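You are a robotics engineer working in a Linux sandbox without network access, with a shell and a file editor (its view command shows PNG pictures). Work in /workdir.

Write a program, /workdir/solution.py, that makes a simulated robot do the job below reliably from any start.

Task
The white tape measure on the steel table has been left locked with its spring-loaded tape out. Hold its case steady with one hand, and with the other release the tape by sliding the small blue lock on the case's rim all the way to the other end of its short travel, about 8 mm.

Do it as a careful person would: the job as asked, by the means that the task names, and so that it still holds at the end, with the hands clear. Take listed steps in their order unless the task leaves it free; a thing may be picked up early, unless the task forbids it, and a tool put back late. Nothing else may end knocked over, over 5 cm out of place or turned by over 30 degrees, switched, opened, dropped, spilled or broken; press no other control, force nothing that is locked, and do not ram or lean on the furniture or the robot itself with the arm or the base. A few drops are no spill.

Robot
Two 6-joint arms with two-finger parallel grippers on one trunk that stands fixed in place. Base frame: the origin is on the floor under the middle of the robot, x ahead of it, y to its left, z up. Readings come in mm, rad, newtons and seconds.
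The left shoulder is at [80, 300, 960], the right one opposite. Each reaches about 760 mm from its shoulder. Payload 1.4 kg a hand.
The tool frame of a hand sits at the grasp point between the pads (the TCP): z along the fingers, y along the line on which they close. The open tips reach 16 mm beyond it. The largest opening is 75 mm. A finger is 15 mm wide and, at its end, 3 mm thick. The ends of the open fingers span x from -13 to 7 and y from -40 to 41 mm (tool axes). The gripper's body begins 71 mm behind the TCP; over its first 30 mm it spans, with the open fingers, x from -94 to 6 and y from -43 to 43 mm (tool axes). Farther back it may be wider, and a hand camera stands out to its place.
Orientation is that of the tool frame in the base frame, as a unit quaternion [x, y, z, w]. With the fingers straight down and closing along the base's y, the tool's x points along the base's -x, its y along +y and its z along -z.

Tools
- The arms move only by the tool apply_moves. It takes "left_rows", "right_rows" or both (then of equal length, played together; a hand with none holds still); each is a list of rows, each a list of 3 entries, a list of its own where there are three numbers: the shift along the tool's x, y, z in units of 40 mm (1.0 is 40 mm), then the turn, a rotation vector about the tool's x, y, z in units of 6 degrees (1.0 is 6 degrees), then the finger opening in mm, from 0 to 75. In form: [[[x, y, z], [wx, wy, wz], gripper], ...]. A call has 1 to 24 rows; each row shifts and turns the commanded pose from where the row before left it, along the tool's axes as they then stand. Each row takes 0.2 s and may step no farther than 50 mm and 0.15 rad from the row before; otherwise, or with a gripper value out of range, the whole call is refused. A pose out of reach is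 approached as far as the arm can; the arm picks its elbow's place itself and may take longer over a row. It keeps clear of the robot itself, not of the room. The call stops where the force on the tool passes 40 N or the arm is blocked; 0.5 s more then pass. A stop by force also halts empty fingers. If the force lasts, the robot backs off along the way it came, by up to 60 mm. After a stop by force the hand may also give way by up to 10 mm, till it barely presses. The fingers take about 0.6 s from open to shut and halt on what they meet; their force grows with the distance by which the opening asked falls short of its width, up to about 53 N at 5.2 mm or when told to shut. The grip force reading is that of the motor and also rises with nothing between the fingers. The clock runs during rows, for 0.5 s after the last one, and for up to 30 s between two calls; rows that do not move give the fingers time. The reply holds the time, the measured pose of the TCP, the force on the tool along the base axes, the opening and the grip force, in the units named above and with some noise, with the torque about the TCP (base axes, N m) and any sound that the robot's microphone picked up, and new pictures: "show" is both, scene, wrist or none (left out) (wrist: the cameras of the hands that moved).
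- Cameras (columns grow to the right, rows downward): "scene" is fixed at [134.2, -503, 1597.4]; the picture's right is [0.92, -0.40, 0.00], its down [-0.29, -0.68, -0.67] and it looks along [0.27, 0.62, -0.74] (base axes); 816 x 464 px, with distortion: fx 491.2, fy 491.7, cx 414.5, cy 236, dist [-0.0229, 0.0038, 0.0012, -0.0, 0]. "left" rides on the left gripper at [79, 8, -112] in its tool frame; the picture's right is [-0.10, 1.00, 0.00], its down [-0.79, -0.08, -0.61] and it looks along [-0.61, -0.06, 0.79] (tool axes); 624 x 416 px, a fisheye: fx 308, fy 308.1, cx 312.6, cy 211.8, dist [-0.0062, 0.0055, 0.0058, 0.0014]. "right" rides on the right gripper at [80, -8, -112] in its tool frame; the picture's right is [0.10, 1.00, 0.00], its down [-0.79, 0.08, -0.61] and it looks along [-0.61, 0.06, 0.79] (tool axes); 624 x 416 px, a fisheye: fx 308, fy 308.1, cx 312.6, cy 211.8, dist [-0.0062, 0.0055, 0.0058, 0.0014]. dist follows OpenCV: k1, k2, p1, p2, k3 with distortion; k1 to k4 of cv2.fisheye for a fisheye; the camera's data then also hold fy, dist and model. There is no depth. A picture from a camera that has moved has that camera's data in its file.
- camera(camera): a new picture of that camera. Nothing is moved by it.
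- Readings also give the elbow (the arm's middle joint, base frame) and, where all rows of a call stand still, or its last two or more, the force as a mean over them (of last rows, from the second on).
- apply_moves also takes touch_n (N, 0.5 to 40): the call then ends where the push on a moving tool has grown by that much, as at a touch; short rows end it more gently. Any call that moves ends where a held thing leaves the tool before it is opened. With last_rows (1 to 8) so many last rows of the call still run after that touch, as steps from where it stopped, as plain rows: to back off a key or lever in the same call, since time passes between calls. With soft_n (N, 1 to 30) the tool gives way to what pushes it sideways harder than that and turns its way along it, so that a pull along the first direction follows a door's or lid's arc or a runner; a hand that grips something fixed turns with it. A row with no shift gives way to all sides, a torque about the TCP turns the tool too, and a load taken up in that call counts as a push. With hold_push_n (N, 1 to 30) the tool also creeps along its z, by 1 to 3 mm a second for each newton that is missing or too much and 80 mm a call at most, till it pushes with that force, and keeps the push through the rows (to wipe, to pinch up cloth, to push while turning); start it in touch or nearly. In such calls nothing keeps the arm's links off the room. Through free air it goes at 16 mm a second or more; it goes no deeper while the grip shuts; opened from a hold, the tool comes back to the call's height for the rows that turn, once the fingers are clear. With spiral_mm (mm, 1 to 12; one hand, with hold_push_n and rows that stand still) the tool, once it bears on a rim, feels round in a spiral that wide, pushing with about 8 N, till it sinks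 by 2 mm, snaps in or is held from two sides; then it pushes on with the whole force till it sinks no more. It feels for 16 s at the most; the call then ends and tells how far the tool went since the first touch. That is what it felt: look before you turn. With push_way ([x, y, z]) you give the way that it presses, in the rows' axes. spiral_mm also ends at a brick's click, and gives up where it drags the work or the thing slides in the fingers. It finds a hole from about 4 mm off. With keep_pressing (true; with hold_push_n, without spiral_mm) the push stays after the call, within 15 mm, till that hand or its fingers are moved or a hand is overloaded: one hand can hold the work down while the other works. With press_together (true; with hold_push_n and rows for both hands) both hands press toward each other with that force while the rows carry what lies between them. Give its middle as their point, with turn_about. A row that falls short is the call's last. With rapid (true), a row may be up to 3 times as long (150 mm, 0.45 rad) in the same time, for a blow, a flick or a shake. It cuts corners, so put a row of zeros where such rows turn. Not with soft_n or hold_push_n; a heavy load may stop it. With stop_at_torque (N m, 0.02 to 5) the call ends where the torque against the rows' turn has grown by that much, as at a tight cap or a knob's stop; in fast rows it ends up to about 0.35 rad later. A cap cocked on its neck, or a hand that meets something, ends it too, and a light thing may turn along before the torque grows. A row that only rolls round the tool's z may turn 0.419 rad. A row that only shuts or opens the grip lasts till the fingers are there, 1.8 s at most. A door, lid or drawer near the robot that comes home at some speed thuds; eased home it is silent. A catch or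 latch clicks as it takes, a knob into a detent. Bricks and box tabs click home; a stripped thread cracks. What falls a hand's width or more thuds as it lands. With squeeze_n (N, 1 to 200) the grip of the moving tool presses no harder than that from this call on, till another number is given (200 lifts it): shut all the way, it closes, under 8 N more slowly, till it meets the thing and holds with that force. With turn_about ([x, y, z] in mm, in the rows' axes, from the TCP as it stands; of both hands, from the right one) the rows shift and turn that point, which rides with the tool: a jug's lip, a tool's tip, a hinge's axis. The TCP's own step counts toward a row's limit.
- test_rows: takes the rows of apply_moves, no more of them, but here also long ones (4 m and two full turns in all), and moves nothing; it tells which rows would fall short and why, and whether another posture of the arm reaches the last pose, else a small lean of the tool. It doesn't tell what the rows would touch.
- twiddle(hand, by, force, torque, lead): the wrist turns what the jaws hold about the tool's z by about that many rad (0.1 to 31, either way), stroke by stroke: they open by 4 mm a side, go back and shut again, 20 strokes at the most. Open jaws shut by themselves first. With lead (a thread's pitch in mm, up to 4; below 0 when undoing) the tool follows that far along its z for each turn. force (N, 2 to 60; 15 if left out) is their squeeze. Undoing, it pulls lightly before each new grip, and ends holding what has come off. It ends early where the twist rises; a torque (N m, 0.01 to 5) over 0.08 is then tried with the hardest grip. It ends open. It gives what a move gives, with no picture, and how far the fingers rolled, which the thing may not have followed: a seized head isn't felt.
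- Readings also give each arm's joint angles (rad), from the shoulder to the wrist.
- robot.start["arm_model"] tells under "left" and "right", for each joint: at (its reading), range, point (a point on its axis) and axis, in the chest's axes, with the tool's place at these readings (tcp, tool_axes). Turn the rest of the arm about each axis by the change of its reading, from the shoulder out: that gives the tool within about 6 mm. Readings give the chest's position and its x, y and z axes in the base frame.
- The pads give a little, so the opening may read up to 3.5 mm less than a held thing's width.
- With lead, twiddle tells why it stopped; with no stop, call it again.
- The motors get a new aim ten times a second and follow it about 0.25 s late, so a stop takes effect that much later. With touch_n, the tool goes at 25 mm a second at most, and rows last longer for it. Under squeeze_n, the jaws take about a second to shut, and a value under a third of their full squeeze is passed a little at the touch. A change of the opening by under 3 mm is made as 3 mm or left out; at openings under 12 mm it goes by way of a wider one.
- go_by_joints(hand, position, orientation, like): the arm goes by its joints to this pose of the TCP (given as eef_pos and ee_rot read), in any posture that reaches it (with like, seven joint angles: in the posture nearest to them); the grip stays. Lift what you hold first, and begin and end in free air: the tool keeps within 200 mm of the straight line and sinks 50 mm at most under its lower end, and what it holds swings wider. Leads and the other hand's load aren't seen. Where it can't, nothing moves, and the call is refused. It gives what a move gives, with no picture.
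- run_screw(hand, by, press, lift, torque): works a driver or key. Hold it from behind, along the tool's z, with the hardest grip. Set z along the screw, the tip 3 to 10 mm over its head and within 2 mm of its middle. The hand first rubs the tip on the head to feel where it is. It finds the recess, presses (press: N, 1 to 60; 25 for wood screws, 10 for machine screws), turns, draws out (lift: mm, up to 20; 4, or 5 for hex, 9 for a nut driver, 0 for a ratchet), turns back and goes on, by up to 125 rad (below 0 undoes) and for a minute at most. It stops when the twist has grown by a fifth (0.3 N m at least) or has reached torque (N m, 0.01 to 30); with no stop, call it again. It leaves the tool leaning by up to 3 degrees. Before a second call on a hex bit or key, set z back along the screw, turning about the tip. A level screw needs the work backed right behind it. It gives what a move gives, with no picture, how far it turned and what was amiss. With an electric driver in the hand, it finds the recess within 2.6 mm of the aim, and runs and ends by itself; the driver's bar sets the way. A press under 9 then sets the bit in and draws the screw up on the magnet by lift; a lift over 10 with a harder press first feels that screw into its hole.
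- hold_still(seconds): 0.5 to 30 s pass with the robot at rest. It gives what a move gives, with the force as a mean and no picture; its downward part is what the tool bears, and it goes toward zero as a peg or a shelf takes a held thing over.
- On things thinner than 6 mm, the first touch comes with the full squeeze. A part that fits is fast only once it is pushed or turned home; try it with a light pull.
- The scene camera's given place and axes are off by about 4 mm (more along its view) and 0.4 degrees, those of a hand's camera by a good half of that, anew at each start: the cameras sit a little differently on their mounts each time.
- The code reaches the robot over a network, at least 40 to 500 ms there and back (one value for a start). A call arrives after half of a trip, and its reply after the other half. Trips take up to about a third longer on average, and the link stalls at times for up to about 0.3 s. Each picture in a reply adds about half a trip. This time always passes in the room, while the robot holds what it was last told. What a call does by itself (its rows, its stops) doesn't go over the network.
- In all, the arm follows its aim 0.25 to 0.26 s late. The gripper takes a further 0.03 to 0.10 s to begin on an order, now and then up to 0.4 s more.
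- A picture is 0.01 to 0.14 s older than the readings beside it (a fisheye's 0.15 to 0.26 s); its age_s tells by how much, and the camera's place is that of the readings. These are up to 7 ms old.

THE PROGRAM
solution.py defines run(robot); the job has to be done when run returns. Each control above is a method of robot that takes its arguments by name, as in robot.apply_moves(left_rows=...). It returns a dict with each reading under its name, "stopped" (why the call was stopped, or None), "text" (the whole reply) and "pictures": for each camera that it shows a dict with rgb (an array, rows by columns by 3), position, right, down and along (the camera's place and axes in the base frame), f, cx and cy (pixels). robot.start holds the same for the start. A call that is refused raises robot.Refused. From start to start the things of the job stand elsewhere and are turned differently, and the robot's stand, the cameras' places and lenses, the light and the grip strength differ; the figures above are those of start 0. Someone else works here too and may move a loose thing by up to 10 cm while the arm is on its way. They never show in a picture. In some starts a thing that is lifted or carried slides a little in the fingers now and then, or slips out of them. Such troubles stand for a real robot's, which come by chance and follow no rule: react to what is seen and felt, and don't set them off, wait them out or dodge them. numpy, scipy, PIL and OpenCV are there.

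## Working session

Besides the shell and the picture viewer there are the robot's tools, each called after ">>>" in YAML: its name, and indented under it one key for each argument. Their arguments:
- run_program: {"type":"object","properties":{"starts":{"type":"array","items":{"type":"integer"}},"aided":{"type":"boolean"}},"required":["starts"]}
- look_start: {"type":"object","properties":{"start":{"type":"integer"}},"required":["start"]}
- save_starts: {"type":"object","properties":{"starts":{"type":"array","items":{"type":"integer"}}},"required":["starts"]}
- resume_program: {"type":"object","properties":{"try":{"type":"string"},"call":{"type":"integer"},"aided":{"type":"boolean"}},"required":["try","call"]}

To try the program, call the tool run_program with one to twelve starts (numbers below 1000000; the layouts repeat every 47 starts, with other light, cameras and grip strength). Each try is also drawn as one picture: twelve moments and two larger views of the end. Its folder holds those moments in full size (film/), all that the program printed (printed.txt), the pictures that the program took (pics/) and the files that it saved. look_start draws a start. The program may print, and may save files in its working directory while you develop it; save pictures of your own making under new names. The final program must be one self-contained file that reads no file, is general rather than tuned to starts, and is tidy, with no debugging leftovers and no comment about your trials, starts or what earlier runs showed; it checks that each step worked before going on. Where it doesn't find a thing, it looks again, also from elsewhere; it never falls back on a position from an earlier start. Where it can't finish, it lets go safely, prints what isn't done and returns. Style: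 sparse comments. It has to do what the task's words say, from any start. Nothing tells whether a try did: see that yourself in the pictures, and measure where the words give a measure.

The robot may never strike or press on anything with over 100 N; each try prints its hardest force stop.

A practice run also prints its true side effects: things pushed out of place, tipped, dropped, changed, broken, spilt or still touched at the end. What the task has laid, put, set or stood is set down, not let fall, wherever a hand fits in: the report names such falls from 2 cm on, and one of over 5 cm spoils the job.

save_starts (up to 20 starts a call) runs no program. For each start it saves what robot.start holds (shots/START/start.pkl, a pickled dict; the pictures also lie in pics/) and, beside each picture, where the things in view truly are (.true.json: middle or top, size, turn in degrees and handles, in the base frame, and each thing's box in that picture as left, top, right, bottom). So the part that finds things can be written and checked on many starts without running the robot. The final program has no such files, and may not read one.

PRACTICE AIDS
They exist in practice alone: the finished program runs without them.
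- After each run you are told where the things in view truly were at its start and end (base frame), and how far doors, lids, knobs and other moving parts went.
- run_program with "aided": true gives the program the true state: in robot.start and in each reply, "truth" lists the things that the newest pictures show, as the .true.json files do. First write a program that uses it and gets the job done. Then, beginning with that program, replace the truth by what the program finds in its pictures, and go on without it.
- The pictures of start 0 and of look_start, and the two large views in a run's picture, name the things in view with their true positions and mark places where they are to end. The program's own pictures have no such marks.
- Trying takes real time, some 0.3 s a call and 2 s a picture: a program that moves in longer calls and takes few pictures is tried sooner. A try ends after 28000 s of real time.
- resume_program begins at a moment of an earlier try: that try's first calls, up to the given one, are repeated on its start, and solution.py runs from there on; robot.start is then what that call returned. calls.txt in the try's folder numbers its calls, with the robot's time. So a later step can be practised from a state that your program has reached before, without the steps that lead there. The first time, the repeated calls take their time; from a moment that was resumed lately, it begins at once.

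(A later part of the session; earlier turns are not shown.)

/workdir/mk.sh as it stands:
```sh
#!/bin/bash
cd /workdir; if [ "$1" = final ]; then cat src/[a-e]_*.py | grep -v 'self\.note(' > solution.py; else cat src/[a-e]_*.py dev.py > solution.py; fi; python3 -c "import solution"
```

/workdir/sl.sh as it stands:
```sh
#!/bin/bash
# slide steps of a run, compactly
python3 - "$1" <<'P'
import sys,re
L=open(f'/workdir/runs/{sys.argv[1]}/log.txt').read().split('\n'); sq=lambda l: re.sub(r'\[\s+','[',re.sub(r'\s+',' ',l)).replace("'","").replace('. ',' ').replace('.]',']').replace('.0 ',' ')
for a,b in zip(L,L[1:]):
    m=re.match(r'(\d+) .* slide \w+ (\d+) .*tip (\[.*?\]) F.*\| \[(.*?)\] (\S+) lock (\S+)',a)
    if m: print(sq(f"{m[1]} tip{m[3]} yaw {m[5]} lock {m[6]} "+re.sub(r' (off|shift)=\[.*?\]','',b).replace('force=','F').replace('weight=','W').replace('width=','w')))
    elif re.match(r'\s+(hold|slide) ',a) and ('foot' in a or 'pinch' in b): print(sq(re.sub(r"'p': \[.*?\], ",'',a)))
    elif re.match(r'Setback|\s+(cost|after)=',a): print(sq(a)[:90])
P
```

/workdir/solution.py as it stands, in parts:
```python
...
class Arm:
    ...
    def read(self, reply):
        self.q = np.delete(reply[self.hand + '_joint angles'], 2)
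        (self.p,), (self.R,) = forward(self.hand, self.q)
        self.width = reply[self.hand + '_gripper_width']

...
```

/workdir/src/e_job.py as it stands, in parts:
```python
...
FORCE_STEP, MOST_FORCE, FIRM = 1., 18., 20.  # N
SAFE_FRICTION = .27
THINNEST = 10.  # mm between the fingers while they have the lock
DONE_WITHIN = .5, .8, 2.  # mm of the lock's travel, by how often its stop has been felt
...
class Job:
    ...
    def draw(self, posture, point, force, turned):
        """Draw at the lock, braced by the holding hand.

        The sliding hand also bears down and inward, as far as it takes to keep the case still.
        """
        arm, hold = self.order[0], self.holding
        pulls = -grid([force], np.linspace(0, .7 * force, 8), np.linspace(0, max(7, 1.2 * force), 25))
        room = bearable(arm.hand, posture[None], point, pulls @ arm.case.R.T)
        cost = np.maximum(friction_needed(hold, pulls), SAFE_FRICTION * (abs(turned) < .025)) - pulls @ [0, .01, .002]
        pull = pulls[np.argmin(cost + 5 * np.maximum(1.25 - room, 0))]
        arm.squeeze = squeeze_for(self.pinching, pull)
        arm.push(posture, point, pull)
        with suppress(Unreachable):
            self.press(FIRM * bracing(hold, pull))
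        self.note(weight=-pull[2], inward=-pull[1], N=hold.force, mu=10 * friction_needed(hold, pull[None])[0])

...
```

```bash
cd /workdir && for s in 269 281 262; do echo == $s; ./sl.sh 042_start$s | grep -v cost=; done
```

```text
== 269
 hold right {cost: 2.16, q: [0.36, 0.99, 0.88, 0.56, 1.13, 1.43], foot: [-6.0, -3.0, 16.0], point: [-20.0, -6.0, 20.0], opening: 0.0} z [0.59 0.36 -0.72] x [-0.33 0.93 0.19]
18 tip[15 46.1 -4.2] yaw 25 lock 7.8 F2 gone=0 lag=33.6 w25.1 W2.9 inward=0 N=8.4 mu=2.6
19 tip[14.7 45.4 -4.5] yaw 25 lock 7.6 F3 gone=0.4 lag=51.4 w25.1 W5 inward=0.9 N=8.6 mu=2.7
20 tip[14.9 46.6 -4.3] yaw 25 lock 7.5 F4 gone=0.2 lag=54.8 w25.1 W5 inward=2.8 N=9 mu=2.8
21 tip[13.9 45.2 -4.6] yaw 25 lock 6.8 F5 gone=1.2 lag=53.1 w25.1 W3.5 inward=3.5 N=11.6 mu=3.3
22 tip[13.8 45.4 -4.4] yaw 25 lock 6.7 F5 gone=1.3 lag=54.1 w25.1 W3.5 inward=3.5 N=9.2 mu=3.8
23 tip[7.9 45.6 -4.2] yaw 25 lock 1 F6 gone=7.3 lag=49.4 w24.7 W1.2 inward=4.2 N=11.8 mu=4.8
24 tip[6.7 45.5 -4.3] yaw 25 lock -0 F6 gone=8 lag=53 w25.1 W1.5 inward=4.2 N=11.6 mu=4.7
== 281
 hold right {cost: 1.22, q: [0.13, 0.92, 1.0, 0.52, 1.11, 0.77], foot: [7.5, -3.0, 16.0], point: [-20.0, 18.0, 20.0], opening: 0.0} z [0.43 -0.61 -0.67] x [0.64 0.73 -0.25]
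16 tip[16.5 47.2 -1.5] yaw 97 lock 7.9 F2 gone=0.2 lag=11.7 w20.2 W0 inward=0 N=9 mu=2.3
17 tip[16.3 47.2 -1.5] yaw 97 lock 7.8 F3 gone=0.3 lag=22.5 w20.2 W1.8 inward=0 N=9 mu=2.6
18 tip[16.3 47.1 -1.5] yaw 97 lock 7.6 F4 gone=0.1 lag=52.2 w20.2 W4.4 inward=0 N=11.4 mu=2.3
19 tip[16.3 47.1 -1.5] yaw 97 lock 7.5 F5 gone=0.3 lag=47.2 w20.2 W4.1 inward=0.5 N=9 mu=3.1
20 tip[15.8 47.1 -1.5] yaw 97 lock 7 F6 gone=0.7 lag=59.6 w20.2 W5.7 inward=1.8 N=8.6 mu=2.8
21 tip[15 47.1 -1.6] yaw 97 lock 6.5 F7 gone=1.4 lag=71.3 w20.2 W7 inward=2.8 N=8.8 mu=3.0
22 tip[14.5 47.1 -1.6] yaw 97 lock 5.8 F8 gone=1.8 lag=71.1 w20.2 W7.2 inward=3.2 N=11 mu=2.9
23 tip[13.2 47.1 -1.6] yaw 97 lock 4.5 F9 gone=3.1 lag=71.2 w20.2 W7.6 inward=4.5 N=11 mu=3.4
24 tip[11.7 47.2 -1.5] yaw 97 lock 3.1 F9 gone=4.8 lag=69 w20.2 W7.2 inward=3.6 N=11.2 mu=3.4
25 tip[10.1 47.2 -1.6] yaw 97 lock 1.4 F9 gone=6.3 lag=69.4 w20.2 W7.2 inward=3.6 N=11.2 mu=3.4
26 tip[8.4 47.2 -1.6] yaw 98 lock -0 F9 gone=7.9 lag=69.2 w20.2 W7.2 inward=3.6 N=11.2 mu=3.4
27 tip[8.2 47.2 -1.6] yaw 98 lock -0 F9 gone=8 lag=70.5 w20.2 W7.2 inward=3.6 N=11.2 mu=3.4
28 tip[7.7 46.7 -1.7] yaw 98 lock -0 F10 gone=7.8 lag=67.6 w20.5 W7.5 inward=5 N=11 mu=3.9
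== 262
 hold right {cost: 4.42, q: [0.85, 1.08, 0.84, 0.14, 1.69, 1.55], foot: [7.5, -3.0, 16.0], point: [4.0, -18.0, 20.0], opening: 0.0} z [0.04 0.85 -0.52] x [-0.99 -0.02 -0.11]
19 tip[19 46.9 -7.2] yaw -49 lock 7.9 F2 gone=0 lag=34.5 w28.8 W5.8 inward=0 N=5.2 mu=2.6
20 tip[18.9 46.8 -7.3] yaw -49 lock 7.9 F3 gone=0.1 lag=46.8 w28.8 W7 inward=1.8 N=5.4 mu=3.3
21 tip[18.8 46.8 -7.2] yaw -49 lock 7.8 F4 gone=0.2 lag=52.2 w28.8 W7 inward=2.8 N=5.4 mu=4.4
22 tip[18.7 46.9 -7.3] yaw -49 lock 7.7 F5 gone=0.3 lag=54.4 w28.8 W7 inward=2.5 N=5.4 mu=5.5
23 tip[18.6 46.9 -7.3] yaw -49 lock 7.6 F6 gone=0.5 lag=58.6 w28.8 W7.2 inward=2.4 N=5.4 mu=6.5
24 tip[17.8 46.8 -7.3] yaw -49 lock 6.7 F7 gone=1.3 lag=66.8 w28.8 W8.4 inward=2.1 N=5.4 mu=6.7
25 tip[17.6 46.9 -7.3] yaw -48 lock 6.6 F7 gone=1.5 lag=67 w28.8 W8.4 inward=2.1 N=5.2 mu=6.7
26 tip[13.7 46.8 -7.4] yaw -47 lock 2.8 F8 gone=5.4 lag=62.9 w28.8 W7.6 inward=1.6 N=5.2 mu=8.3
27 tip[11.8 46.7 -7.4] yaw -47 lock 1 F8 gone=7.4 lag=64.1 w28.8 W7.6 inward=1.6 N=5.2 mu=8.3
28 tip[10.8 46.7 -7.3] yaw -47 lock -0 F8 gone=8 lag=65.2 w28.8 W8 inward=0 N=5 mu=8.2
29 tip[10.8 46.7 -7.4] yaw -46 lock -0 F9 gone=8 lag=63.8 w28.8 W6.7 inward=1.8 N=5.2 mu=10.1
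```

```bash
cd /workdir && python3 - <<'E'
s=open('src/e_job.py').read()
s=s.replace('''        The sliding hand also bears down and inward, as far as it takes to keep the case still.
''','''        The sliding hand also bears down and inward: enough to keep the case still, and all it can if the case turns.
''')
s=s.replace('''SAFE_FRICTION = .27
''','''SAFE_FRICTION = .27  # the most that is asked of the table, where the arms can help it
''')
open('src/e_job.py','w').write(s)
E
./mk.sh final && rm -rf src_v10 && cp -r src src_v10 && cp solution.py final_v4.py && awk 'length>120' solution.py; diff final_v3.py solution.py; python3 -m pyflakes solution.py 2>&1 | head -5
```

```text
170c170,171
< GYRATION = 30.
---
> GYRATION, FOOTING = 30., 25.
> WEIGHT = 2.  # N
844c845,846
< FORCE_STEP, MOST_FORCE = 1., 18.  # N
---
> FORCE_STEP, MOST_FORCE, FIRM = 1., 18., 20.  # N
> SAFE_FRICTION = .27  # the most that is asked of the table, where the arms can help it
849c851
< def squeeze_for(slide, force=0., weight=0.):
---
> def squeeze_for(slide, pull=0 * AHEAD):
852c854,867
<     return max(SQUEEZE + 9 * by_ends, 1.2 * np.hypot(force, by_ends * weight) + 2)
---
>     return max(SQUEEZE + 9 * by_ends, 1.2 * np.linalg.norm(pull * [1, by_ends, by_ends]) + 2)
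> 
> 
> def bracing(hold, pull):
>     """The holding hand's force against this pull at the lock, for each newton that it presses."""
>     return np.clip(.6 * (pull[..., :1] + 1) / hold.force, -BRACE, 0) * unit(pull * [1, 1, 0]) - UP
> 
> 
> def friction_needed(hold, pulls):
>     """The table's friction that keeps the held case from sliding or turning, for each of these pulls at the lock."""
>     pushes = hold.force * bracing(hold, pulls)
>     total = pulls + pushes - WEIGHT * UP
>     twist = ((np.cross(LOCK_AT, pulls) + np.cross(hold.point, pushes)) * total).sum(1) / total[:, 2]
>     return np.hypot(np.linalg.norm(total[:, :2], axis=1), twist / FOOTING) / -total[:, 2]
967c982
<     def press(self, brace=0., toward=AHEAD):
---
>     def press(self, force=-FIRM * UP):
969,970c984
<         force = min(brace, BRACE * hold.force) * unit(toward) - hold.force * UP
<         return -arm.push(arm.posture(hold.p, hold.R), hold.foot, force)[2]
---
>         hold.force = -arm.push(arm.posture(hold.p, hold.R), hold.foot, force)[2]
980,981c994,995
<         for hold.force in (4, 12, PRESS):
<             hold.force = self.press()
---
>         for force in (4, 12, FIRM):
>             self.press(-force * UP)
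1010c1024
<         The sliding hand adds what weight it can to that hand's, and draws more toward it as the case begins to turn.
---
>         The sliding hand also bears down and inward: enough to keep the case still, and all it can if the case turns.
1013,1018c1027,1032
<         pull = -force * AHEAD - np.clip(np.degrees(turned) - 1, 0, force / 2) * (hold.point[0] < 0) * OUT
<         weights = np.linspace(np.clip(2.5 * force - .6 * hold.force - 2, 0, max(7, 1.2 * force)), 0, 40)
<         room = bearable(arm.hand, posture[None], point, (pull - weights[:, None] * UP) @ arm.case.R.T)
<         weight = weights[np.argmax((room > 1.25) | (weights == 0))]
<         arm.squeeze = squeeze_for(self.pinching, force, weight)
<         arm.push(posture, point, pull - weight * UP)
---
>         pulls = -grid([force], np.linspace(0, .7 * force, 8), np.linspace(0, max(7, 1.2 * force), 25))
>         room = bearable(arm.hand, posture[None], point, pulls @ arm.case.R.T)
>         cost = np.maximum(friction_needed(hold, pulls), SAFE_FRICTION * (abs(turned) < .025)) - pulls @ [0, .01, .002]
>         pull = pulls[np.argmin(cost + 5 * np.maximum(1.25 - room, 0))]
>         arm.squeeze = squeeze_for(self.pinching, pull)
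>         arm.push(posture, point, pull)
1020c1034
<             self.press(.6 * (force - 1), -pull)
---
>             self.press(FIRM * bracing(hold, pull))
python3.13: No module named pyflakes
```

>>> run_program:
  starts: [283,284,285,286,287,288,289,290,291,292,293,294]
  aided: false

```text
start 283: the program ran to its end; ended at 185 s after 168 calls; force stops 0; side effects: none; picture: runs/043_start283/film.png
truly, at the start (base frame, mm): second tape measure middle [561.0, -106.0, 885.0], turned -94.0 degrees; second tape lock slider middle [602.0, -123.0, 885.0], slid to 8.0 (shut 0.0, open 8.0); second tape hook middle [519.0, -216.0, 885.0], slid to 90.5 (shut 0.0, open 275.0); second fourth tape length middle [526.0, -150.0, 885.0], slid to 35.5 (shut 0.0, open 220.0)
truly, at the end (base frame, mm): second tape measure middle [561.0, -106.0, 885.0], turned -94.0 degrees; second tape lock slider middle [602.0, -114.0, 885.0], slid to 0.0 (shut 0.0, open 8.0); second tape hook middle [525.0, -126.0, 885.0], slid to -0.0 (shut 0.0, open 275.0)
truly, parts that move: second tape lock slider slides from 0 (shut) to 8 (open) mm: 8 at the start, -0 to 8 on the way, 0 at the end; second tape hook slides from 0 (shut) to 275 (open) mm: 90.5 at the start, -0 to 90.5 on the way, -0 at the end; second fourth tape length slides from 0 (shut) to 220 (open) mm: 35.5 at the start, -0 to 35.5 on the way, -0 at the end; second first tape length slides from 0 (shut) to 55 (open) mm: -0 at the start, -0 to -0 on the way, -0 at the end; second third tape length slides from 0 (shut) to 165 (open) mm: -0 at the start, -0 to -0 on the way, -0 at the end
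The lock is at the other end of its travel.

start 284: the program ran to its end; ended at 210 s after 182 calls; force stops 0; side effects: none; picture: runs/043_start284/film.png
truly, at the start (base frame, mm): second tape measure middle [556.0, 23.0, 885.0], turned -63.0 degrees; second tape lock slider middle [600.0, 29.0, 885.0], slid to 8.0 (shut 0.0, open 8.0); second tape hook middle [576.0, -93.0, 885.0], slid to 90.5 (shut 0.0, open 275.0); second fourth tape length middle [548.0, -33.0, 885.0], slid to 35.5 (shut 0.0, open 220.0)
truly, at the end (base frame, mm): second tape measure middle [556.0, 23.0, 885.0], turned -63.0 degrees; second tape lock slider middle [596.0, 37.0, 885.0], slid to 0.0 (shut 0.0, open 8.0); second tape hook middle [536.0, -12.0, 885.0], slid to -0.0 (shut 0.0, open 275.0)
truly, parts that move: second tape lock slider slides from 0 (shut) to 8 (open) mm: 8 at the start, -0 to 8 on the way, 0 at the end; second tape hook slides from 0 (shut) to 275 (open) mm: 90.5 at the start, -0 to 90.5 on the way, -0 at the end; second fourth tape length slides from 0 (shut) to 220 (open) mm: 35.5 at the start, -0 to 35.5 on the way, -0 at the end
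The lock is at the other end of its travel.

start 285: the program ran to its end; ended at 157 s after 151 calls; force stops 0; side effects: none; picture: runs/043_start285/film.png
truly, at the start (base frame, mm): second tape measure middle [508.0, 75.0, 885.0], turned -142.0 degrees; second tape lock slider middle [523.0, 33.0, 885.0], slid to 8.0 (shut 0.0, open 8.0); second first tape length middle [479.0, 94.0, 885.0], slid to -0.0 (shut 0.0, open 55.0); second fourth tape length middle [451.0, 72.0, 885.0], slid to 35.5 (shut 0.0, open 220.0); second tape hook middle [398.0, 32.0, 885.0], slid to 90.5 (shut 0.0, open 275.0)
truly, at the end (base frame, mm): second tape measure middle [508.0, 75.0, 885.0], turned -142.0 degrees; second tape lock slider middle [529.0, 38.0, 885.0], slid to 0.0 (shut 0.0, open 8.0); second tape hook middle [469.0, 88.0, 885.0], slid to -0.0 (shut 0.0, open 275.0)
truly, parts that move: second tape lock slider slides from 0 (shut) to 8 (open) mm: 8 at the start, 0 to 8 on the way, 0 at the end; second first tape length slides from 0 (shut) to 55 (open) mm: -0 at the start, -0 to -0 on the way, -0 at the end; second fourth tape length slides from 0 (shut) to 220 (open) mm: 35.5 at the start, -0 to 35.5 on the way, -0 at the end; second tape hook slides from 0 (shut) to 275 (open) mm: 90.5 at the start, -0 to 90.5 on the way, -0 at the end
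The lock is at the other end of its travel.

start 286: the program ran to its end; ended at 217 s after 162 calls; force stops 0; side effects: none; picture: runs/043_start286/film.png
truly, at the start (base frame, mm): second tape measure middle [547.0, 43.0, 885.0], turned 179.0 degrees; second tape lock slider middle [533.0, 1.0, 885.0], slid to 8.0 (shut 0.0, open 8.0); second tape hook middle [435.0, 79.0, 885.0], slid to 90.5 (shut 0.0, open 275.0); second fourth tape length middle [501.0, 76.0, 885.0], slid to 35.5 (shut 0.0, open 220.0); second first tape length middle [536.0, 76.0, 885.0], slid to -0.0 (shut 0.0, open 55.0)
truly, at the end (base frame, mm): second tape measure middle [547.0, 43.0, 885.0], turned 180.0 degrees; second tape lock slider middle [541.0, 1.0, 885.0], slid to 0.0 (shut 0.0, open 8.0); second tape hook middle [525.0, 78.0, 885.0], slid to -0.0 (shut 0.0, open 275.0)
truly, parts that move: second tape lock slider slides from 0 (shut) to 8 (open) mm: 8 at the start, -0 to 8 on the way, 0 at the end; second tape hook slides from 0 (shut) to 275 (open) mm: 90.5 at the start, -0 to 90.5 on the way, -0 at the end; second fourth tape length slides from 0 (shut) to 220 (open) mm: 35.5 at the start, -0 to 35.5 on the way, -0 at the end; second first tape length slides from 0 (shut) to 55 (open) mm: -0 at the start, -0 to -0 on the way, -0 at the end
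The lock is at the other end of its travel.

start 287: the program ran to its end; ended at 268 s after 231 calls; force stops 0; side effects: none; picture: runs/043_start287/film.png
truly, at the start (base frame, mm): second tape measure middle [621.0, 244.0, 885.0], turned -149.0 degrees; second tape lock slider middle [631.0, 201.0, 885.0], slid to 8.0 (shut 0.0, open 8.0); second tape hook middle [507.0, 215.0, 885.0], slid to 90.5 (shut 0.0, open 275.0); second fourth tape length middle [564.0, 248.0, 885.0], slid to 35.5 (shut 0.0, open 220.0)
truly, at the end (base frame, mm): second tape measure middle [615.0, 217.0, 885.0], turned -154.0 degrees; second tape lock slider middle [628.0, 177.0, 885.0], slid to 0.0 (shut 0.0, open 8.0); second tape hook middle [580.0, 238.0, 885.0], slid to -0.0 (shut 0.0, open 275.0)
truly, parts that move: second tape lock slider slides from 0 (shut) to 8 (open) mm: 8 at the start, -0 to 8 on the way, 0 at the end; second tape hook slides from 0 (shut) to 275 (open) mm: 90.5 at the start, -0 to 90.5 on the way, -0 at the end; second fourth tape length slides from 0 (shut) to 220 (open) mm: 35.5 at the start, -0 to 35.5 on the way, -0 at the end; second first tape length slides from 0 (shut) to 55 (open) mm: -0 at the start, -0 to -0 on the way, -0 at the end; second third tape length slides from 0 (shut) to 165 (open) mm: -0 at the start, -0 to -0 on the way, -0 at the end
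The lock is at the other end of its travel.

start 288: the program ran to its end; ended at 160 s after 157 calls; force stops 0; side effects: none; picture: runs/043_start288/film.png
truly, at the start (base frame, mm): second tape measure middle [627.0, -58.0, 885.0], turned 6.0 degrees; second tape lock slider middle [637.0, -15.0, 885.0], slid to 8.0 (shut 0.0, open 8.0); second fourth tape length middle [677.0, -85.0, 885.0], slid to 35.5 (shut 0.0, open 220.0); second tape hook middle [743.0, -81.0, 885.0], slid to 90.5 (shut 0.0, open 275.0)
truly, at the end (base frame, mm): second tape measure middle [627.0, -58.0, 885.0], turned 7.0 degrees; second tape lock slider middle [628.0, -16.0, 885.0], slid to 0.0 (shut 0.0, open 8.0)
truly, parts that move: second tape lock slider slides from 0 (shut) to 8 (open) mm: 8 at the start, -0 to 8 on the way, 0 at the end; second fourth tape length slides from 0 (shut) to 220 (open) mm: 35.5 at the start, -0 to 35.5 on the way, -0 at the end; second tape hook slides from 0 (shut) to 275 (open) mm: 90.5 at the start, -0 to 90.5 on the way, -0 at the end
The lock is at the other end of its travel.

start 289: the program ran to its end; ended at 273 s after 232 calls; force stops 0; side effects: none; picture: runs/043_start289/film.png
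truly, at the start (base frame, mm): second tape measure middle [621.0, 186.0, 885.0], turned -67.0 degrees; second fourth tape length middle [609.0, 131.0, 885.0], slid to 35.5 (shut 0.0, open 220.0); second tape hook middle [632.0, 69.0, 885.0], slid to 90.5 (shut 0.0, open 275.0)
truly, at the end (base frame, mm): second tape measure middle [595.0, 164.0, 885.0], turned -54.0 degrees; second tape lock slider middle [633.0, 184.0, 885.0], slid to 0.0 (shut 0.0, open 8.0); second tape hook middle [581.0, 126.0, 885.0], slid to -0.0 (shut 0.0, open 275.0)
truly, parts that move: second fourth tape length slides from 0 (shut) to 220 (open) mm: 35.5 at the start, -0 to 35.5 on the way, -0 at the end; second tape hook slides from 0 (shut) to 275 (open) mm: 90.5 at the start, -0 to 90.5 on the way, -0 at the end; second tape lock slider slides from 0 (shut) to 8 (open) mm: 0 at the start, 0 to 0 on the way, 0 at the end
The lock is at the other end of its travel.

start 290: the program ran to its end; ended at 165 s after 159 calls; force stops 0; side effects: none; picture: runs/043_start290/film.png
truly, at the start (base frame, mm): second tape measure middle [518.0, 9.0, 885.0], turned -148.0 degrees; second tape lock slider middle [528.0, -34.0, 885.0], slid to 8.0 (shut 0.0, open 8.0); second tape hook middle [404.0, -21.0, 885.0], slid to 90.5 (shut 0.0, open 275.0); second first tape length middle [491.0, 31.0, 885.0], slid to -0.0 (shut 0.0, open 55.0); second fourth tape length middle [461.0, 12.0, 885.0], slid to 35.5 (shut 0.0, open 220.0)
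truly, at the end (base frame, mm): second tape measure middle [518.0, 9.0, 885.0], turned -148.0 degrees; second tape lock slider middle [535.0, -30.0, 885.0], slid to 0.0 (shut 0.0, open 8.0); second tape hook middle [481.0, 26.0, 885.0], slid to -0.0 (shut 0.0, open 275.0)
truly, parts that move: second tape lock slider slides from 0 (shut) to 8 (open) mm: 8 at the start, -0 to 8 on the way, 0 at the end; second tape hook slides from 0 (shut) to 275 (open) mm: 90.5 at the start, -0 to 90.5 on the way, -0 at the end; second first tape length slides from 0 (shut) to 55 (open) mm: -0 at the start, -0 to -0 on the way, -0 at the end; second fourth tape length slides from 0 (shut) to 220 (open) mm: 35.5 at the start, -0 to 35.5 on the way, -0 at the end
The lock is at the other end of its travel.

start 291: the program ran to its end; ended at 198 s after 161 calls; force stops 0; side effects: none; picture: runs/043_start291/film.png
truly, at the start (base frame, mm): second tape measure middle [609.0, 33.0, 885.0], turned -105.0 degrees; second tape lock slider middle [646.0, 8.0, 885.0], slid to 8.0 (shut 0.0, open 8.0); second tape hook middle [546.0, -67.0, 885.0], slid to 90.5 (shut 0.0, open 275.0); second fourth tape length middle [565.0, -3.0, 885.0], slid to 35.5 (shut 0.0, open 220.0)
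truly, at the end (base frame, mm): second tape measure middle [609.0, 33.0, 885.0], turned -105.0 degrees; second tape lock slider middle [648.0, 16.0, 885.0], slid to 0.0 (shut 0.0, open 8.0); second tape hook middle [570.0, 20.0, 885.0], slid to -0.0 (shut 0.0, open 275.0)
truly, parts that move: second tape lock slider slides from 0 (shut) to 8 (open) mm: 8 at the start, 0 to 8 on the way, 0 at the end; second tape hook slides from 0 (shut) to 275 (open) mm: 90.5 at the start, -0 to 90.5 on the way, -0 at the end; second fourth tape length slides from 0 (shut) to 220 (open) mm: 35.5 at the start, -0 to 35.5 on the way, -0 at the end; second third tape length slides from 0 (shut) to 165 (open) mm: -0 at the start, -0 to -0 on the way, -0 at the end; second first tape length slides from 0 (shut) to 55 (open) mm: -0 at the start, -0 to -0 on the way, -0 at the end
The lock is at the other end of its travel.

start 292: the program ran to its end; ended at 187 s after 156 calls; force stops 0; side effects: none; picture: runs/043_start292/film.png
truly, at the start (base frame, mm): second tape measure middle [610.0, 63.0, 885.0], turned -165.0 degrees; second tape lock slider middle [607.0, 19.0, 885.0], slid to 8.0 (shut 0.0, open 8.0); second tape hook middle [492.0, 68.0, 885.0], slid to 90.5 (shut 0.0, open 275.0); second fourth tape length middle [557.0, 82.0, 885.0], slid to 35.5 (shut 0.0, open 220.0)
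truly, at the end (base frame, mm): second tape measure middle [610.0, 63.0, 885.0], turned -165.0 degrees; second tape lock slider middle [615.0, 21.0, 885.0], slid to 0.0 (shut 0.0, open 8.0); second tape hook middle [580.0, 91.0, 885.0], slid to -0.0 (shut 0.0, open 275.0)
truly, parts that move: second tape lock slider slides from 0 (shut) to 8 (open) mm: 8 at the start, -0 to 8 on the way, 0 at the end; second tape hook slides from 0 (shut) to 275 (open) mm: 90.5 at the start, -0 to 90.5 on the way, -0 at the end; second fourth tape length slides from 0 (shut) to 220 (open) mm: 35.5 at the start, -0 to 35.5 on the way, -0 at the end; second first tape length slides from 0 (shut) to 55 (open) mm: -0 at the start, -0 to -0 on the way, -0 at the end
The lock is at the other end of its travel.

start 293: the program ran to its end; ended at 208 s after 179 calls; force stops 0; side effects: none; picture: runs/043_start293/film.png
truly, at the start (base frame, mm): second tape measure middle [523.0, -38.0, 885.0], turned 137.0 degrees; second tape lock slider middle [484.0, -59.0, 885.0], slid to 8.0 (shut 0.0, open 8.0); second tape hook middle [464.0, 64.0, 885.0], slid to 90.5 (shut 0.0, open 275.0); second fourth tape length middle [511.0, 17.0, 885.0], slid to 35.5 (shut 0.0, open 220.0)
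truly, at the end (base frame, mm): second tape measure middle [523.0, -38.0, 885.0], turned 137.0 degrees; second tape lock slider middle [490.0, -65.0, 885.0], slid to 0.0 (shut 0.0, open 8.0); second tape hook middle [530.0, 2.0, 885.0], slid to -0.0 (shut 0.0, open 275.0)
truly, parts that move: second tape lock slider slides from 0 (shut) to 8 (open) mm: 8 at the start, -0 to 8 on the way, 0 at the end; second tape hook slides from 0 (shut) to 275 (open) mm: 90.5 at the start, -0 to 90.5 on the way, -0 at the end; second fourth tape length slides from 0 (shut) to 220 (open) mm: 35.5 at the start, -0 to 35.5 on the way, -0 at the end; second first tape length slides from 0 (shut) to 55 (open) mm: -0 at the start, -0 to -0 on the way, -0 at the end
The lock is at the other end of its travel.

start 294: the program ran to its end; ended at 190 s after 155 calls; force stops 0; side effects: none; picture: runs/043_start294/film.png
truly, at the start (base frame, mm): second tape measure middle [494.0, 72.0, 885.0], turned 131.0 degrees; second tape lock slider middle [453.0, 55.0, 885.0], slid to 8.0 (shut 0.0, open 8.0); second tape hook middle [446.0, 179.0, 885.0], slid to 90.5 (shut 0.0, open 275.0); second fourth tape length middle [488.0, 128.0, 885.0], slid to 35.5 (shut 0.0, open 220.0)
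truly, at the end (base frame, mm): second tape measure middle [494.0, 72.0, 885.0], turned 131.0 degrees; second tape lock slider middle [458.0, 49.0, 885.0], slid to 0.0 (shut 0.0, open 8.0); second tape hook middle [505.0, 112.0, 885.0], slid to -0.0 (shut 0.0, open 275.0)
truly, parts that move: second tape lock slider slides from 0 (shut) to 8 (open) mm: 8 at the start, -0 to 8 on the way, 0 at the end; second tape hook slides from 0 (shut) to 275 (open) mm: 90.5 at the start, -0 to 90.5 on the way, -0 at the end; second fourth tape length slides from 0 (shut) to 220 (open) mm: 35.5 at the start, -0 to 35.5 on the way, -0 at the end
The lock is at the other end of its travel.
```

>>> run_program:
  starts: [295,296,297,298,299,300,301,302,303,304,305,306]
  aided: false

```text
start 295: the program ran to its end; ended at 220 s after 155 calls; force stops 0; side effects: none; picture: runs/044_start295/film.png
truly, at the start (base frame, mm): second tape measure middle [534.0, 101.0, 885.0], turned 65.0 degrees; second tape lock slider middle [502.0, 132.0, 885.0], slid to 8.0 (shut 0.0, open 8.0); second tape hook middle [613.0, 188.0, 885.0], slid to 90.5 (shut 0.0, open 275.0); second fourth tape length middle [583.0, 129.0, 885.0], slid to 35.5 (shut 0.0, open 220.0)
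truly, at the end (base frame, mm): second tape measure middle [534.0, 101.0, 885.0], turned 65.0 degrees; second tape lock slider middle [498.0, 123.0, 885.0], slid to 0.0 (shut 0.0, open 8.0); second tape hook middle [575.0, 106.0, 885.0], slid to -0.0 (shut 0.0, open 275.0)
truly, parts that move: second tape lock slider slides from 0 (shut) to 8 (open) mm: 8 at the start, -0 to 8 on the way, 0 at the end; second tape hook slides from 0 (shut) to 275 (open) mm: 90.5 at the start, -0 to 90.5 on the way, -0 at the end; second fourth tape length slides from 0 (shut) to 220 (open) mm: 35.5 at the start, -0 to 35.5 on the way, -0 at the end
The lock is at the other end of its travel.

start 296: the program ran to its end; ended at 161 s after 157 calls; force stops 0; side effects: none; picture: runs/044_start296/film.png
truly, at the start (base frame, mm): second tape measure middle [471.0, -89.0, 885.0], turned -99.0 degrees; second tape lock slider middle [510.0, -109.0, 885.0], slid to 8.0 (shut 0.0, open 8.0); second tape hook middle [420.0, -195.0, 885.0], slid to 90.5 (shut 0.0, open 275.0); second fourth tape length middle [432.0, -130.0, 885.0], slid to 35.5 (shut 0.0, open 220.0); second first tape length middle [437.0, -95.0, 885.0], slid to -0.0 (shut 0.0, open 55.0)
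truly, at the end (base frame, mm): second tape measure middle [471.0, -89.0, 885.0], turned -99.0 degrees; second tape hook middle [434.0, -106.0, 885.0], slid to -0.0 (shut 0.0, open 275.0)
truly, parts that move: second tape lock slider slides from 0 (shut) to 8 (open) mm: 8 at the start, 0 to 8 on the way, 0 at the end; second tape hook slides from 0 (shut) to 275 (open) mm: 90.5 at the start, -0 to 90.5 on the way, -0 at the end; second fourth tape length slides from 0 (shut) to 220 (open) mm: 35.5 at the start, -0 to 35.5 on the way, -0 at the end; second first tape length slides from 0 (shut) to 55 (open) mm: -0 at the start, -0 to -0 on the way, -0 at the end
The lock is at the other end of its travel.

start 297: the program ran to its end; ended at 177 s after 164 calls; force stops 0; side effects: none; picture: runs/044_start297/film.png
truly, at the start (base frame, mm): second tape measure middle [491.0, -78.0, 885.0], turned 59.0 degrees; second tape lock slider middle [462.0, -44.0, 885.0], slid to 8.0 (shut 0.0, open 8.0); second fourth tape length middle [543.0, -55.0, 885.0], slid to 35.5 (shut 0.0, open 220.0); second tape hook middle [579.0, 0.0, 885.0], slid to 90.5 (shut 0.0, open 275.0)
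truly, at the end (base frame, mm): second tape measure middle [491.0, -78.0, 885.0], turned 59.0 degrees; second tape lock slider middle [458.0, -51.0, 885.0], slid to -0.0 (shut 0.0, open 8.0); second tape hook middle [532.0, -77.0, 885.0], slid to -0.0 (shut 0.0, open 275.0)
truly, parts that move: second tape lock slider slides from 0 (shut) to 8 (open) mm: 8 at the start, -0 to 8 on the way, -0 at the end; second fourth tape length slides from 0 (shut) to 220 (open) mm: 35.5 at the start, -0 to 35.5 on the way, -0 at the end; second tape hook slides from 0 (shut) to 275 (open) mm: 90.5 at the start, -0 to 90.5 on the way, -0 at the end
The lock is at the other end of its travel.

start 298: the program ran to its end; ended at 171 s after 133 calls; force stops 0; side effects: none; picture: runs/044_start298/film.png
truly, at the start (base frame, mm): second tape measure middle [572.0, 105.0, 885.0], turned 119.0 degrees; second tape lock slider middle [528.0, 97.0, 885.0], slid to 8.0 (shut 0.0, open 8.0); second tape hook middle [548.0, 220.0, 885.0], slid to 90.5 (shut 0.0, open 275.0); second fourth tape length middle [578.0, 161.0, 885.0], slid to 35.5 (shut 0.0, open 220.0)
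truly, at the end (base frame, mm): second tape measure middle [572.0, 105.0, 885.0], turned 119.0 degrees; second tape lock slider middle [532.0, 90.0, 885.0], slid to 0.2 (shut 0.0, open 8.0)
truly, parts that move: second tape lock slider slides from 0 (shut) to 8 (open) mm: 8 at the start, -0 to 8 on the way, 0.2 at the end; second tape hook slides from 0 (shut) to 275 (open) mm: 90.5 at the start, -0 to 90.5 on the way, -0 at the end; second fourth tape length slides from 0 (shut) to 220 (open) mm: 35.5 at the start, -0 to 35.5 on the way, -0 at the end
The lock is at the other end of its travel.

start 299: the program ran to its end; ended at 167 s after 151 calls; force stops 0; side effects: none; picture: runs/044_start299/film.png
truly, at the start (base frame, mm): second tape measure middle [540.0, -17.0, 885.0], turned -155.0 degrees; second tape lock slider middle [545.0, -61.0, 885.0], slid to 8.0 (shut 0.0, open 8.0); second tape hook middle [423.0, -33.0, 885.0], slid to 90.5 (shut 0.0, open 275.0); second fourth tape length middle [484.0, -7.0, 885.0], slid to 35.5 (shut 0.0, open 220.0); second first tape length middle [516.0, 8.0, 885.0], slid to -0.0 (shut 0.0, open 55.0)
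truly, at the end (base frame, mm): second tape measure middle [540.0, -17.0, 885.0], turned -155.0 degrees; second tape lock slider middle [552.0, -58.0, 885.0], slid to 0.0 (shut 0.0, open 8.0); second tape hook middle [506.0, 5.0, 885.0], slid to -0.0 (shut 0.0, open 275.0)
truly, parts that move: second tape lock slider slides from 0 (shut) to 8 (open) mm: 8 at the start, -0 to 8 on the way, 0 at the end; second tape hook slides from 0 (shut) to 275 (open) mm: 90.5 at the start, -0 to 90.5 on the way, -0 at the end; second fourth tape length slides from 0 (shut) to 220 (open) mm: 35.5 at the start, -0 to 35.5 on the way, -0 at the end; second first tape length slides from 0 (shut) to 55 (open) mm: -0 at the start, -0 to -0 on the way, -0 at the end
The lock is at the other end of its travel.

start 300: the program ran to its end; ended at 296 s after 208 calls; force stops 0; side effects: none; picture: runs/044_start300/film.png
truly, at the start (base frame, mm): second tape measure middle [564.0, 228.0, 885.0], turned 127.0 degrees; second tape lock slider middle [522.0, 214.0, 885.0], slid to 8.0 (shut 0.0, open 8.0); second tape hook middle [523.0, 338.0, 885.0], slid to 90.5 (shut 0.0, open 275.0); second fourth tape length middle [561.0, 285.0, 885.0], slid to 35.5 (shut 0.0, open 220.0)
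truly, at the end (base frame, mm): second tape measure middle [537.0, 211.0, 885.0], turned 122.0 degrees; second tape lock slider middle [498.0, 194.0, 885.0], slid to 0.0 (shut 0.0, open 8.0); second tape hook middle [555.0, 248.0, 885.0], slid to -0.0 (shut 0.0, open 275.0)
truly, parts that move: second tape lock slider slides from 0 (shut) to 8 (open) mm: 8 at the start, -0 to 8 on the way, 0 at the end; second tape hook slides from 0 (shut) to 275 (open) mm: 90.5 at the start, -0 to 90.5 on the way, -0 at the end; second fourth tape length slides from 0 (shut) to 220 (open) mm: 35.5 at the start, -0 to 35.5 on the way, -0 at the end
The lock is at the other end of its travel.

start 301: the program ran to its end; ended at 173 s after 162 calls; force stops 0; side effects: none; picture: runs/044_start301/film.png
truly, at the start (base frame, mm): second tape measure middle [520.0, -52.0, 885.0], turned -146.0 degrees; second tape lock slider middle [532.0, -95.0, 885.0], slid to 8.0 (shut 0.0, open 8.0); second tape hook middle [408.0, -87.0, 885.0], slid to 90.5 (shut 0.0, open 275.0); second fourth tape length middle [463.0, -51.0, 885.0], slid to 35.5 (shut 0.0, open 220.0); second first tape length middle [492.0, -31.0, 885.0], slid to -0.0 (shut 0.0, open 55.0)
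truly, at the end (base frame, mm): second tape measure middle [520.0, -52.0, 885.0], turned -146.0 degrees; second tape lock slider middle [539.0, -90.0, 885.0], slid to 0.0 (shut 0.0, open 8.0); second tape hook middle [482.0, -36.0, 885.0], slid to -0.0 (shut 0.0, open 275.0)
truly, parts that move: second tape lock slider slides from 0 (shut) to 8 (open) mm: 8 at the start, -0 to 8 on the way, 0 at the end; second tape hook slides from 0 (shut) to 275 (open) mm: 90.5 at the start, -0 to 90.5 on the way, -0 at the end; second fourth tape length slides from 0 (shut) to 220 (open) mm: 35.5 at the start, -0 to 35.5 on the way, -0 at the end; second first tape length slides from 0 (shut) to 55 (open) mm: -0 at the start, -0 to -0 on the way, -0 at the end
The lock is at the other end of its travel.

start 302: the program ran to its end; ended at 160 s after 150 calls; force stops 0; side effects: none; picture: runs/044_start302/film.png
truly, at the start (base frame, mm): second tape measure middle [609.0, 156.0, 885.0], turned 99.0 degrees; second tape lock slider middle [565.0, 163.0, 885.0], slid to 8.0 (shut 0.0, open 8.0); second tape hook middle [625.0, 273.0, 885.0], slid to 90.5 (shut 0.0, open 275.0); second fourth tape length middle [633.0, 207.0, 885.0], slid to 35.5 (shut 0.0, open 220.0)
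truly, at the end (base frame, mm): second tape measure middle [609.0, 156.0, 885.0], turned 100.0 degrees; second tape lock slider middle [567.0, 155.0, 885.0], slid to 0.0 (shut 0.0, open 8.0); second tape hook middle [639.0, 183.0, 885.0], slid to -0.0 (shut 0.0, open 275.0)
truly, parts that move: second tape lock slider slides from 0 (shut) to 8 (open) mm: 8 at the start, -0 to 8 on the way, 0 at the end; second tape hook slides from 0 (shut) to 275 (open) mm: 90.5 at the start, -0 to 90.5 on the way, -0 at the end; second fourth tape length slides from 0 (shut) to 220 (open) mm: 35.5 at the start, -0 to 35.5 on the way, -0 at the end
The lock is at the other end of its travel.

start 303: the program ran to its end; ended at 163 s after 163 calls; force stops 0; side effects: none; picture: runs/044_start303/film.png
truly, at the start (base frame, mm): second tape measure middle [497.0, 76.0, 885.0], turned -141.0 degrees; second tape lock slider middle [513.0, 35.0, 885.0], slid to 8.0 (shut 0.0, open 8.0); second first tape length middle [467.0, 94.0, 885.0], slid to -0.0 (shut 0.0, open 55.0); second fourth tape length middle [440.0, 71.0, 885.0], slid to 35.5 (shut 0.0, open 220.0); second tape hook middle [388.0, 31.0, 885.0], slid to 90.5 (shut 0.0, open 275.0)
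truly, at the end (base frame, mm): second tape measure middle [497.0, 76.0, 885.0], turned -141.0 degrees; second tape lock slider middle [519.0, 40.0, 885.0], slid to 0.0 (shut 0.0, open 8.0); second tape hook middle [458.0, 88.0, 885.0], slid to -0.0 (shut 0.0, open 275.0)
truly, parts that move: second tape lock slider slides from 0 (shut) to 8 (open) mm: 8 at the start, -0 to 8 on the way, 0 at the end; second first tape length slides from 0 (shut) to 55 (open) mm: -0 at the start, -0 to -0 on the way, -0 at the end; second fourth tape length slides from 0 (shut) to 220 (open) mm: 35.5 at the start, -0 to 35.5 on the way, -0 at the end; second tape hook slides from 0 (shut) to 275 (open) mm: 90.5 at the start, -0 to 90.5 on the way, -0 at the end
The lock is at the other end of its travel.

start 304: the program ran to its end; ended at 197 s after 162 calls; force stops 0; side effects: none; picture: runs/044_start304/film.png
truly, at the start (base frame, mm): second tape measure middle [499.0, 84.0, 885.0], turned -159.0 degrees; second tape lock slider middle [501.0, 40.0, 885.0], slid to 8.0 (shut 0.0, open 8.0); second first tape length middle [477.0, 111.0, 885.0], slid to -0.0 (shut 0.0, open 55.0); second fourth tape length middle [444.0, 97.0, 885.0], slid to 35.5 (shut 0.0, open 220.0); second tape hook middle [382.0, 75.0, 885.0], slid to 90.5 (shut 0.0, open 275.0)
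truly, at the end (base frame, mm): second tape measure middle [499.0, 84.0, 885.0], turned -158.0 degrees; second tape lock slider middle [509.0, 43.0, 885.0], slid to 0.0 (shut 0.0, open 8.0); second tape hook middle [466.0, 108.0, 885.0], slid to -0.0 (shut 0.0, open 275.0)
truly, parts that move: second tape lock slider slides from 0 (shut) to 8 (open) mm: 8 at the start, -0 to 8 on the way, 0 at the end; second first tape length slides from 0 (shut) to 55 (open) mm: -0 at the start, -0 to -0 on the way, -0 at the end; second fourth tape length slides from 0 (shut) to 220 (open) mm: 35.5 at the start, -0 to 35.5 on the way, -0 at the end; second tape hook slides from 0 (shut) to 275 (open) mm: 90.5 at the start, -0 to 90.5 on the way, -0 at the end
The lock is at the other end of its travel.

start 305: the program ran to its end; ended at 153 s after 144 calls; force stops 0; side effects: none; picture: runs/044_start305/film.png
truly, at the start (base frame, mm): second tape measure middle [601.0, 121.0, 885.0], turned 40.0 degrees; second fourth tape length middle [657.0, 126.0, 885.0], slid to 35.5 (shut 0.0, open 220.0); second tape hook middle [709.0, 167.0, 885.0], slid to 90.5 (shut 0.0, open 275.0)
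truly, at the end (base frame, mm): second tape measure middle [601.0, 121.0, 885.0], turned 40.0 degrees; second tape lock slider middle [579.0, 157.0, 885.0], slid to 0.0 (shut 0.0, open 8.0); second tape hook middle [640.0, 109.0, 885.0], slid to -0.0 (shut 0.0, open 275.0)
truly, parts that move: second fourth tape length slides from 0 (shut) to 220 (open) mm: 35.5 at the start, -0 to 35.5 on the way, -0 at the end; second tape hook slides from 0 (shut) to 275 (open) mm: 90.5 at the start, -0 to 90.5 on the way, -0 at the end; second tape lock slider slides from 0 (shut) to 8 (open) mm: 8 at the start, 0 to 8 on the way, 0 at the end
The lock is at the other end of its travel.

start 306: the program ran to its end; ended at 175 s after 142 calls; force stops 0; side effects: none; picture: runs/044_start306/film.png
truly, at the start (base frame, mm): second tape measure middle [588.0, 194.0, 885.0], turned -165.0 degrees; second tape lock slider middle [585.0, 150.0, 885.0], slid to 8.0 (shut 0.0, open 8.0); second tape hook middle [470.0, 198.0, 885.0], slid to 90.5 (shut 0.0, open 275.0); second fourth tape length middle [535.0, 213.0, 885.0], slid to 35.5 (shut 0.0, open 220.0)
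truly, at the end (base frame, mm): second tape measure middle [588.0, 194.0, 885.0], turned -165.0 degrees; second tape lock slider middle [593.0, 152.0, 885.0], slid to -0.0 (shut 0.0, open 8.0); second tape hook middle [558.0, 221.0, 885.0], slid to -0.0 (shut 0.0, open 275.0)
truly, parts that move: second tape lock slider slides from 0 (shut) to 8 (open) mm: 8 at the start, -0 to 8 on the way, -0 at the end; second tape hook slides from 0 (shut) to 275 (open) mm: 90.5 at the start, -0 to 90.5 on the way, -0 at the end; second fourth tape length slides from 0 (shut) to 220 (open) mm: 35.5 at the start, -0 to 35.5 on the way, -0 at the end
The lock is at the other end of its travel.
```

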